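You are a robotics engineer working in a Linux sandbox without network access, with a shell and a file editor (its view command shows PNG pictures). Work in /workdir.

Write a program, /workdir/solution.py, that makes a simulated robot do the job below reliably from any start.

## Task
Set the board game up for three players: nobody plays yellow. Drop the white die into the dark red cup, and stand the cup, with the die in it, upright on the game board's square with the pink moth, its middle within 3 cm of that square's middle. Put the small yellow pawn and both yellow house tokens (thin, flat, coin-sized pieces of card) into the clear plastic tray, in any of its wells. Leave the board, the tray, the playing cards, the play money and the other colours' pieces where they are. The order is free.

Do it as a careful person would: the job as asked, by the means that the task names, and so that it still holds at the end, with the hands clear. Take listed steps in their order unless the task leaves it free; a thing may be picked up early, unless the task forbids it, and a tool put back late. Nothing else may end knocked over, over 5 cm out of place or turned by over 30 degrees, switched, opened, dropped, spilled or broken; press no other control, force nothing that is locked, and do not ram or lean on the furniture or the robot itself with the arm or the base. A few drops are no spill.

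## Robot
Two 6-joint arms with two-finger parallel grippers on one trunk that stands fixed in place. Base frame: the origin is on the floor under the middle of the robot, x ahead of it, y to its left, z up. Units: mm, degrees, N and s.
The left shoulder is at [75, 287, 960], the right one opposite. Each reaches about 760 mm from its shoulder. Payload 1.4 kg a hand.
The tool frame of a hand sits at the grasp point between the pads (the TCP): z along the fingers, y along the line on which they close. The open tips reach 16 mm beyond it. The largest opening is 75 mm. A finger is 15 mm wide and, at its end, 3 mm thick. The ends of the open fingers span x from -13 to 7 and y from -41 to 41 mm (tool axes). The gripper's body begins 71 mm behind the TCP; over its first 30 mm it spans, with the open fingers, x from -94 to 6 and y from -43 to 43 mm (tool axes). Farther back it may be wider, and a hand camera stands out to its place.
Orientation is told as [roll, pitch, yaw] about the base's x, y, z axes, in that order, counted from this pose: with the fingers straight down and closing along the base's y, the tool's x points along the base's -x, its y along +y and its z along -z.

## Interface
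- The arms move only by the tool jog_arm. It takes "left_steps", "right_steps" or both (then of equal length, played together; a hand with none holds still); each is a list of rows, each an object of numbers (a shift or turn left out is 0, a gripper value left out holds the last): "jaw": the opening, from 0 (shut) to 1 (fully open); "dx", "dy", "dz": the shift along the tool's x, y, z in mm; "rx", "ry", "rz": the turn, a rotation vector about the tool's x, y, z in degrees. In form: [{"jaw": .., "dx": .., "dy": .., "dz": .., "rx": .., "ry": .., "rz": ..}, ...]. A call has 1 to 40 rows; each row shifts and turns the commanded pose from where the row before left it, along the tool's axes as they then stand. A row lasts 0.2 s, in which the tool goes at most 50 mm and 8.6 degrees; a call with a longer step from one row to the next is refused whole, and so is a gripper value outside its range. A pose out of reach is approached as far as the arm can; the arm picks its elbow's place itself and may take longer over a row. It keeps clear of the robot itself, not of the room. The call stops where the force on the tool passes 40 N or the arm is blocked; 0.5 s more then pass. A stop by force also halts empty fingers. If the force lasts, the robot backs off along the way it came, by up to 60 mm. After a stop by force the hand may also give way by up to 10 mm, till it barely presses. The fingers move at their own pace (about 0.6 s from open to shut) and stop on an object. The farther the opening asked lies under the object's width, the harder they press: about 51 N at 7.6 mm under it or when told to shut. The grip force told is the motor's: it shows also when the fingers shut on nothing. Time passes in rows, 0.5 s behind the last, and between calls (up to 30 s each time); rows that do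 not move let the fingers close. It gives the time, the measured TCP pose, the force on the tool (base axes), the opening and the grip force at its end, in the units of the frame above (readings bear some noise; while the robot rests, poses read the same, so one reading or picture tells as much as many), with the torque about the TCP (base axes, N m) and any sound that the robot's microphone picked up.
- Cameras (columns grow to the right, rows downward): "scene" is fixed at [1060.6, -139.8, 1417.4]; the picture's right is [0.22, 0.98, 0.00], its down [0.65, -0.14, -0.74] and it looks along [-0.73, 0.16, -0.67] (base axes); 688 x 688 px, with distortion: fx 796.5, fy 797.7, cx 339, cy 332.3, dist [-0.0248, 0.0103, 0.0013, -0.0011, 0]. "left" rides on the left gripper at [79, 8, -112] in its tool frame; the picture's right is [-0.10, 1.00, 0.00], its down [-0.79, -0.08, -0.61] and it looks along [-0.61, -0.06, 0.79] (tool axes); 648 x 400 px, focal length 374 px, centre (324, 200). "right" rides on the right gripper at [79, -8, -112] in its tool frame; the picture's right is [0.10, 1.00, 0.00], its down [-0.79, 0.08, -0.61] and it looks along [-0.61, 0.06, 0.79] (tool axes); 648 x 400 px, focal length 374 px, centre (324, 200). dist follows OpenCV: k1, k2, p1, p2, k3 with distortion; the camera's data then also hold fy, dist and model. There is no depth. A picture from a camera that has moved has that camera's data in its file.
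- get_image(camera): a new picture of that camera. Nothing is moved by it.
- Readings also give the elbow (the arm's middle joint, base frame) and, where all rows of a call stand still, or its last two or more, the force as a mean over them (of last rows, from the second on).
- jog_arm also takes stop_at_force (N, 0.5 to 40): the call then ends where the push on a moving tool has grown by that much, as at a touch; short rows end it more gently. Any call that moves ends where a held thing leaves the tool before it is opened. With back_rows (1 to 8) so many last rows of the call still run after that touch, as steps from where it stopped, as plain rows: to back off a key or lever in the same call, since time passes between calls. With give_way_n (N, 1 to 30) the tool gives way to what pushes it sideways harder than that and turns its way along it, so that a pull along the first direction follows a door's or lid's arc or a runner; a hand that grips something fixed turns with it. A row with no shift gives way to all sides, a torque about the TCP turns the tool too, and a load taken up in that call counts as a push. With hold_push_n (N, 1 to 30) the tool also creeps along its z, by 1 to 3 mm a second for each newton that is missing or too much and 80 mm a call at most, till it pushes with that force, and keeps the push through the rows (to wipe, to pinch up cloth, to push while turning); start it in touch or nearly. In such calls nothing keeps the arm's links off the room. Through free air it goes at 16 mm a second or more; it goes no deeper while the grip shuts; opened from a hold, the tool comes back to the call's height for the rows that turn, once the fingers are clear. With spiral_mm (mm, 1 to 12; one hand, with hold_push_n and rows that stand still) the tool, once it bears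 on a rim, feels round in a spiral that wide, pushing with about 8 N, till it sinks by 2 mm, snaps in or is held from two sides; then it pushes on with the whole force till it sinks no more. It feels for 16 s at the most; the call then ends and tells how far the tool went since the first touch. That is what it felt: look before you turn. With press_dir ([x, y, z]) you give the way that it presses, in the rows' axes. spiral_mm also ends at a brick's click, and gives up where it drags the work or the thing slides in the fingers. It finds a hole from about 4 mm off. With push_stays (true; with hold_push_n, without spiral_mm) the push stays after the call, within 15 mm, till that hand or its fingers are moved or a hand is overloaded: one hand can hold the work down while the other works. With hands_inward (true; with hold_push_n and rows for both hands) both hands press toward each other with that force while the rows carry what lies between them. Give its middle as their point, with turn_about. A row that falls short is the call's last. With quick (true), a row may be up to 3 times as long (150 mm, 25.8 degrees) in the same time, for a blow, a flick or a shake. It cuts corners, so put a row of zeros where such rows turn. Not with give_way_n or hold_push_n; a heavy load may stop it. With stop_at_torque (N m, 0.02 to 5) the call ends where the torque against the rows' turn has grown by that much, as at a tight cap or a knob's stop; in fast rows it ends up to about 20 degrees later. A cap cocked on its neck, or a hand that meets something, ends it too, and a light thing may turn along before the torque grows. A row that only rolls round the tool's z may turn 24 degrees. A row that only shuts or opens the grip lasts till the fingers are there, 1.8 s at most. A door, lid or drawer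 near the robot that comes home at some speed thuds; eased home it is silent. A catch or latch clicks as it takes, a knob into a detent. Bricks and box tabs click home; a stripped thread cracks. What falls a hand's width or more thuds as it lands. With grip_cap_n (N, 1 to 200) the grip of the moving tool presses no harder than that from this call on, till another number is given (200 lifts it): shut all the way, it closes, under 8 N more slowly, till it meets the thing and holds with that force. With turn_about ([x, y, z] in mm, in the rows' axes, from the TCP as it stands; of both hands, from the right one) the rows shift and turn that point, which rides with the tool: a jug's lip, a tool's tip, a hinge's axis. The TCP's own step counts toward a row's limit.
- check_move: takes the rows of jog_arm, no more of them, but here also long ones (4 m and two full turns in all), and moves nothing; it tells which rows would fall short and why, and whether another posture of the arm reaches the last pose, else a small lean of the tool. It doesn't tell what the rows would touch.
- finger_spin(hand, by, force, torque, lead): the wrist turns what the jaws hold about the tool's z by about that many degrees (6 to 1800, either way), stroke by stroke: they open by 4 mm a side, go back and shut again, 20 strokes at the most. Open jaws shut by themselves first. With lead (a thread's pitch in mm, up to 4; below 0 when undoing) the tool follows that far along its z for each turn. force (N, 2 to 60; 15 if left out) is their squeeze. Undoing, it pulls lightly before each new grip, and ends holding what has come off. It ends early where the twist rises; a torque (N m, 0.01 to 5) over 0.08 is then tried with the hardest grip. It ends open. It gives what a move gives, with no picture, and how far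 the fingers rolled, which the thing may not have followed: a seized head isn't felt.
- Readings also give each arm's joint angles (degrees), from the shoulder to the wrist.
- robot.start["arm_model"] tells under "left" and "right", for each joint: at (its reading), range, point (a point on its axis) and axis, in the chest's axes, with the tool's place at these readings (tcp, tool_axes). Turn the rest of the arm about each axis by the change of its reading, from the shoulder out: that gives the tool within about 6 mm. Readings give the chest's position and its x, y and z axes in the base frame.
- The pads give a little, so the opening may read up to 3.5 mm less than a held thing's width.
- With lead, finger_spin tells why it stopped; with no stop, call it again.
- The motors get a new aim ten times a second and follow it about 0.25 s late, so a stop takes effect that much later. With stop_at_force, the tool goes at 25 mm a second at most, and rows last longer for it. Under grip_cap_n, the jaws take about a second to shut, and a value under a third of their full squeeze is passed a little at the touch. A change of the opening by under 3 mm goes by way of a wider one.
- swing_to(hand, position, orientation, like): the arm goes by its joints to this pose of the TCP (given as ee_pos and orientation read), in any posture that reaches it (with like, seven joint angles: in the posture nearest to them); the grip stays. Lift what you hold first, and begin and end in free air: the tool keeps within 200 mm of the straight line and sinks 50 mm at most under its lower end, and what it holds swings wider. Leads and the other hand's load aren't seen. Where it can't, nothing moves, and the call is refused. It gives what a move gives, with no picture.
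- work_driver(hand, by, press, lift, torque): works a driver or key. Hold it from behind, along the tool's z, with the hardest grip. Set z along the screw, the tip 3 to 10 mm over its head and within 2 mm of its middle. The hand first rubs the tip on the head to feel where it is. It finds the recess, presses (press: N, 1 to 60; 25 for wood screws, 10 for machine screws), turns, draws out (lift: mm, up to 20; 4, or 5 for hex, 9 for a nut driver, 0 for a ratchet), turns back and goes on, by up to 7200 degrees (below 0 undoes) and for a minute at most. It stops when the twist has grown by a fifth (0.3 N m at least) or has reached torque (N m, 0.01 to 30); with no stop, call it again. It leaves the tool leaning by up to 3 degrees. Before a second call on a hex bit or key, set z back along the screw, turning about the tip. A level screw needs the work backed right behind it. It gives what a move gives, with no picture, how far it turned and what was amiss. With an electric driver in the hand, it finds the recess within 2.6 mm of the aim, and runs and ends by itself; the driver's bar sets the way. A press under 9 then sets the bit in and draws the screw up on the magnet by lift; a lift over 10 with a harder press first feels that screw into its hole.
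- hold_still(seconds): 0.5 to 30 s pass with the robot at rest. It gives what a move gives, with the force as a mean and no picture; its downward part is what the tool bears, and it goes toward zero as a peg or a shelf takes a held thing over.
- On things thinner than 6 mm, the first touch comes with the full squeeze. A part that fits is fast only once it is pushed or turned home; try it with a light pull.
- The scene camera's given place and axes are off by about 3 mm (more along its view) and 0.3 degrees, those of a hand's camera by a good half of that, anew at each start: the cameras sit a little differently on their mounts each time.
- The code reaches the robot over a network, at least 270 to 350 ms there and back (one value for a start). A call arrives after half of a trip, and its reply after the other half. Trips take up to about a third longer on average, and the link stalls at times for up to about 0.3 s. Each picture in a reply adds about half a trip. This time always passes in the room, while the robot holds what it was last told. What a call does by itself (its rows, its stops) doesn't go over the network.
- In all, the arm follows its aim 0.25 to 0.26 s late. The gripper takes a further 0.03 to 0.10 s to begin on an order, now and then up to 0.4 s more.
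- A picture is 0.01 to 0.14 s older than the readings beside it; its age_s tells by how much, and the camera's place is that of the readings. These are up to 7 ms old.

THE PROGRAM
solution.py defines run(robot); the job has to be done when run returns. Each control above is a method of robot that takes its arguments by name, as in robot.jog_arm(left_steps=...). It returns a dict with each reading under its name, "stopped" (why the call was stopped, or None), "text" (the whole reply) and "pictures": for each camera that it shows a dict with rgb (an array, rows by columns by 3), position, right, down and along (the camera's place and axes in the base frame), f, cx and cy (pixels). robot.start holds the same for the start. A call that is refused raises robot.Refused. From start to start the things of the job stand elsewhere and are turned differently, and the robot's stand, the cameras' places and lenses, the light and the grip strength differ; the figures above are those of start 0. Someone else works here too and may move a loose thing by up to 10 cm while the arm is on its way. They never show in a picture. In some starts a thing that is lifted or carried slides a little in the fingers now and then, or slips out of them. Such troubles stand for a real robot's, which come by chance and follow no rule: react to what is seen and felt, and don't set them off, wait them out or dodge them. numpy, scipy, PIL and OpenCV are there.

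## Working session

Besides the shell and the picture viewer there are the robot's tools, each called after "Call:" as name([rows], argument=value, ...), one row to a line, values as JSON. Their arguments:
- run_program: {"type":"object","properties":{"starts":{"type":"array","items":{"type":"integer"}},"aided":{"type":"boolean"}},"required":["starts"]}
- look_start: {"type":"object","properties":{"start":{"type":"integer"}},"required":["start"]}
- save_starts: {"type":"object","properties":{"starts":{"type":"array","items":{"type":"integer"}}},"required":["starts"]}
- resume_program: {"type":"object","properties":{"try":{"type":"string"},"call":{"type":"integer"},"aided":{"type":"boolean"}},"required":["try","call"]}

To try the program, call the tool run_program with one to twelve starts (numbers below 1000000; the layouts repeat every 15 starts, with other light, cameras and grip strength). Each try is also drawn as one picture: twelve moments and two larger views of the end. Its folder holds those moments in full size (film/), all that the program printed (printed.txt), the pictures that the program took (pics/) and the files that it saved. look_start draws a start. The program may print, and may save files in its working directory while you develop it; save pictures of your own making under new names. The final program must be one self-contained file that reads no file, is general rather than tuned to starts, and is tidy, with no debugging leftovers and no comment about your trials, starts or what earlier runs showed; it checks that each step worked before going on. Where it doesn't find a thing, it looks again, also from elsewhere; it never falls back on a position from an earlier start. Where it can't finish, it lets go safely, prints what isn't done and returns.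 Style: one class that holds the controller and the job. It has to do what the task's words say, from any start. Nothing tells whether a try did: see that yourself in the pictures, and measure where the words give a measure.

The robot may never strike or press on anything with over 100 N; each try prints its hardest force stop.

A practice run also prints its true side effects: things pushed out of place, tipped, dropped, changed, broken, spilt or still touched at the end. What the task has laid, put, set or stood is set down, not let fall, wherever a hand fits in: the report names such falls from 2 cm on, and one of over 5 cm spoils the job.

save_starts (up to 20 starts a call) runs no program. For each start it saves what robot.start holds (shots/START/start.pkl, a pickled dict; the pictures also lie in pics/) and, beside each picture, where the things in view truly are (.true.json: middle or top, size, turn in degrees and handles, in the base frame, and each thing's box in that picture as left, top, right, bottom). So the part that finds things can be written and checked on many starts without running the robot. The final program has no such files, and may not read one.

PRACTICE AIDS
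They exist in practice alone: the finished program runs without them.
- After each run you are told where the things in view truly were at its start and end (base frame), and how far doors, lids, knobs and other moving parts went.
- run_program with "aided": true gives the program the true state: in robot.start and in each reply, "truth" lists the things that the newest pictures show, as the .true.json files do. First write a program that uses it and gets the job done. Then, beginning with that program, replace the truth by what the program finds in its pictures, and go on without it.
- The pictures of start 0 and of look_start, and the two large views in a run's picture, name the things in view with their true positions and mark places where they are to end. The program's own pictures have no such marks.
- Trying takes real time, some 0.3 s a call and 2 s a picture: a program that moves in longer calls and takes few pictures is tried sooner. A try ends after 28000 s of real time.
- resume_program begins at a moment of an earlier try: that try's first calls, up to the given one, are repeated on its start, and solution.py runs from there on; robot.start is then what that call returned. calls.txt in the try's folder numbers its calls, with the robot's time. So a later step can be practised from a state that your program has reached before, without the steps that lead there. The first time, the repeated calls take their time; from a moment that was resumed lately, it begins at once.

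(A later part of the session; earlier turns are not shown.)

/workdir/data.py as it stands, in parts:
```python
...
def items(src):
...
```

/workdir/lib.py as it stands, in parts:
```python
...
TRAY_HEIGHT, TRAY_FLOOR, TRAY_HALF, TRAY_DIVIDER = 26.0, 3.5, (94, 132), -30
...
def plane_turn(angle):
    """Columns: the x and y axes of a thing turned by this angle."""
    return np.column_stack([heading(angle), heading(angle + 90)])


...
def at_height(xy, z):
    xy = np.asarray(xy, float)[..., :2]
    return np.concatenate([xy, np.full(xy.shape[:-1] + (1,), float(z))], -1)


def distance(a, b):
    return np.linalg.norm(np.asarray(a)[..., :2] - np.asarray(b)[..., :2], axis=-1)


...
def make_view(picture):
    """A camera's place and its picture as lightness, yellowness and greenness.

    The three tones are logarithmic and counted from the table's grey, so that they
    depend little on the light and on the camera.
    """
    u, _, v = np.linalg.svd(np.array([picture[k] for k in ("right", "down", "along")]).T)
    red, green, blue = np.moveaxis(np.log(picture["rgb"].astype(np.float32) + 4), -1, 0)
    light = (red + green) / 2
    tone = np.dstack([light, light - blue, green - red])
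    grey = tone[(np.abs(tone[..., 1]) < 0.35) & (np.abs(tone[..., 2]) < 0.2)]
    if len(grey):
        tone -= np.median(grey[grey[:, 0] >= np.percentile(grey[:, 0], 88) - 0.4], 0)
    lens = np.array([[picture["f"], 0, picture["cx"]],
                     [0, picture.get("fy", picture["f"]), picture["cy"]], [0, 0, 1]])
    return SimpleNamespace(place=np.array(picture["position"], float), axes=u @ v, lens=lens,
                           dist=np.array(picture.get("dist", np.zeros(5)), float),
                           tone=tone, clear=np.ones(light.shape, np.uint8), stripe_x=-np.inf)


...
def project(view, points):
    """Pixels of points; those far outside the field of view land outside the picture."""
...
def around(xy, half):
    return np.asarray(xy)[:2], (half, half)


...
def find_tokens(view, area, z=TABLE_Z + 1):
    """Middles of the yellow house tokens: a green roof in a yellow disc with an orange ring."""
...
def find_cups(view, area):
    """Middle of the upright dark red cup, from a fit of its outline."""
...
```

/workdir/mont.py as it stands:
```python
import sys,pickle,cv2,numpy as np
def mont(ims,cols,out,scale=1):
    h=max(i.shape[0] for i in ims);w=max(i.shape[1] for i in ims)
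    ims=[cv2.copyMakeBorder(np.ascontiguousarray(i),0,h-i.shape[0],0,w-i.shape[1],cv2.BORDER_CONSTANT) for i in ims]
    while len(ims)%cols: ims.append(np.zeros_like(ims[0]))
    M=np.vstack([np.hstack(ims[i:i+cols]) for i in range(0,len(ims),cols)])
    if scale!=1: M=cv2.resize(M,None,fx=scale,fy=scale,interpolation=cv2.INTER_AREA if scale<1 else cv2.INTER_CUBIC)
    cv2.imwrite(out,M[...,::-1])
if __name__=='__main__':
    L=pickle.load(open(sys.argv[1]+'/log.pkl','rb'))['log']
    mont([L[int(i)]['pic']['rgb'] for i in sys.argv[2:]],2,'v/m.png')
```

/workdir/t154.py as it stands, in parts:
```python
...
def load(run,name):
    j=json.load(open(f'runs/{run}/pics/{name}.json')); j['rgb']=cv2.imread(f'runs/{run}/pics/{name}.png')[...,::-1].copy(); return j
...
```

View /workdir/v/m.png

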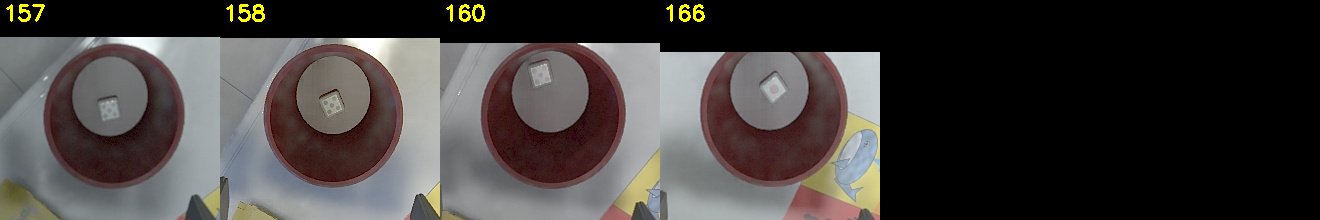

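View /workdir/runs/053_start158/film.png

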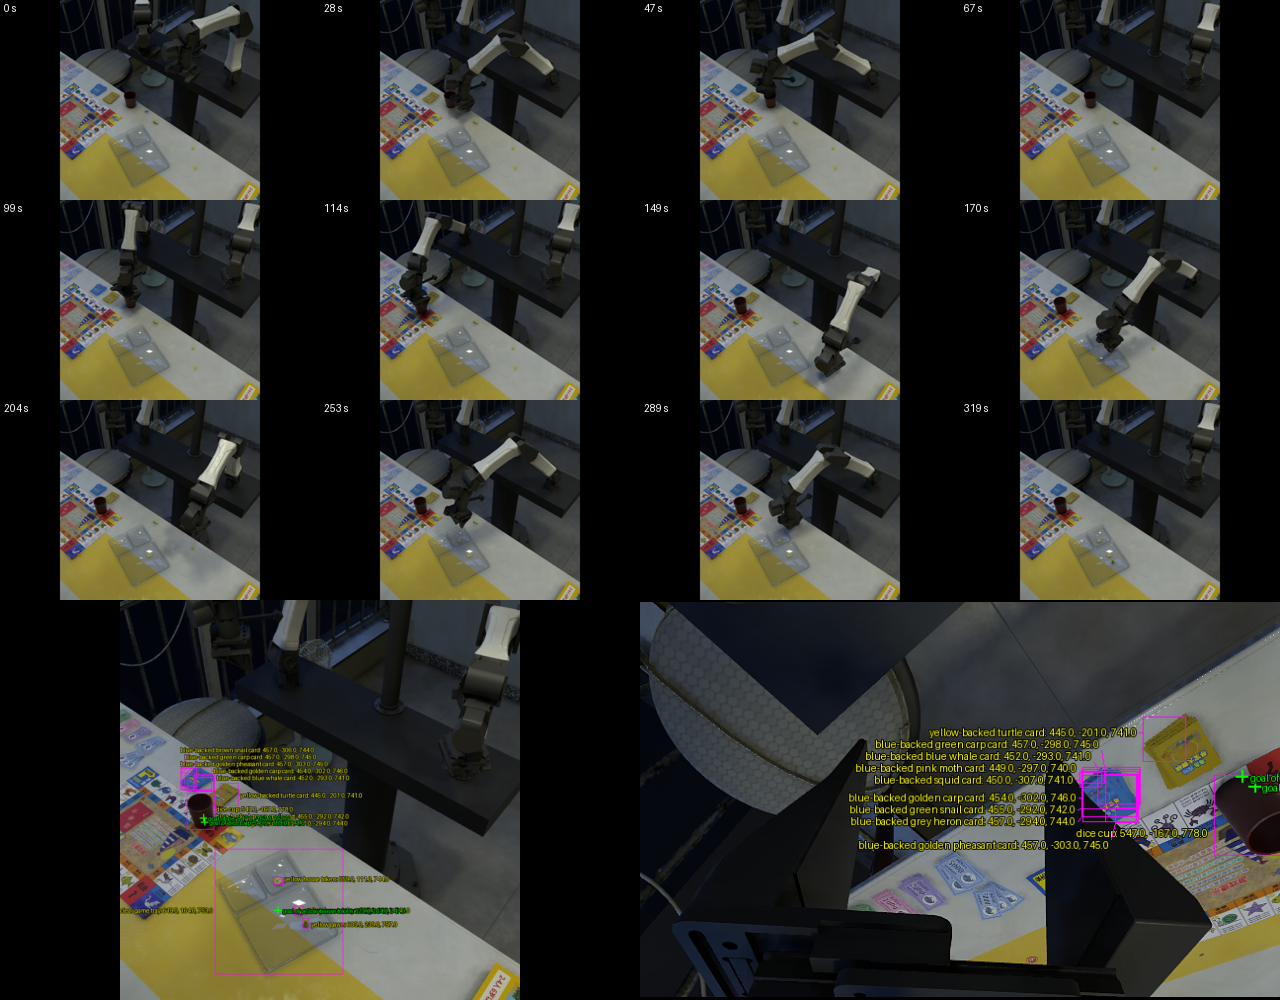

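```bash
cd /workdir && cat > chk.py <<'EOF'
import sys,glob,json,cv2,numpy as np
from lib import *
from mont import mont
ims=[]
def tag(im,t):
    im=(255*(im/255.)**.5).astype(np.uint8).copy(); cv2.putText(im,t,(3,20),0,.7,(255,255,0),2); return im
for d in sorted(glob.glob(f'runs/{sys.argv[1]}_*')):
    opts=[]
    for j in sorted(glob.glob(d+'/pics/*.json')):
        if 'scene' in j or 'true' in j: continue
        m=json.load(open(j)); im=cv2.imread(j[:-4]+'png')[...,::-1]; m['rgb']=im; v=make_view(m)
        if m['position'][2]<930 or m['along'][2]>-0.78: continue
        c=find_cups(v,around(np.array(m['position']),160))
        if c: opts.append((distance(c[0].xy,m['position']),im,project(v,at_height(c[0].xy,790)).astype(int)))
    if not opts: print('no peek',d); continue
    _,im,u=min(opts,key=lambda o:o[0]); u=np.clip(u,0,[647,399])
    ims.append(tag(np.pad(im,((105,105),(105,105),(0,0)))[u[1]:u[1]+210,u[0]:u[0]+210],d.split('start')[1]))
for a in sys.argv[2:]:
    f,x,y,z=a.split(','); m=json.load(open(f+'.json')); im=cv2.imread(f+'.png')[...,::-1]; m['rgb']=im
    u=project(make_view(m),np.array([x,y,z],float)).astype(int); r=35 if 'scene' in f else 105
    ims.append(tag(cv2.resize(np.pad(im,((r,r),(r,r),(0,0)))[u[1]:u[1]+2*r,u[0]:u[0]+2*r],(210,210),interpolation=cv2.INTER_CUBIC),f[-14:]))
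mont(ims,6,'v/m.png',1)
EOF
python chk.py 053 runs/053_start158/pics/158_left,605,239,757 runs/053_start158/pics/163_scene,605,239,757
```

```text
(no output)
```

View /workdir/v/m.png

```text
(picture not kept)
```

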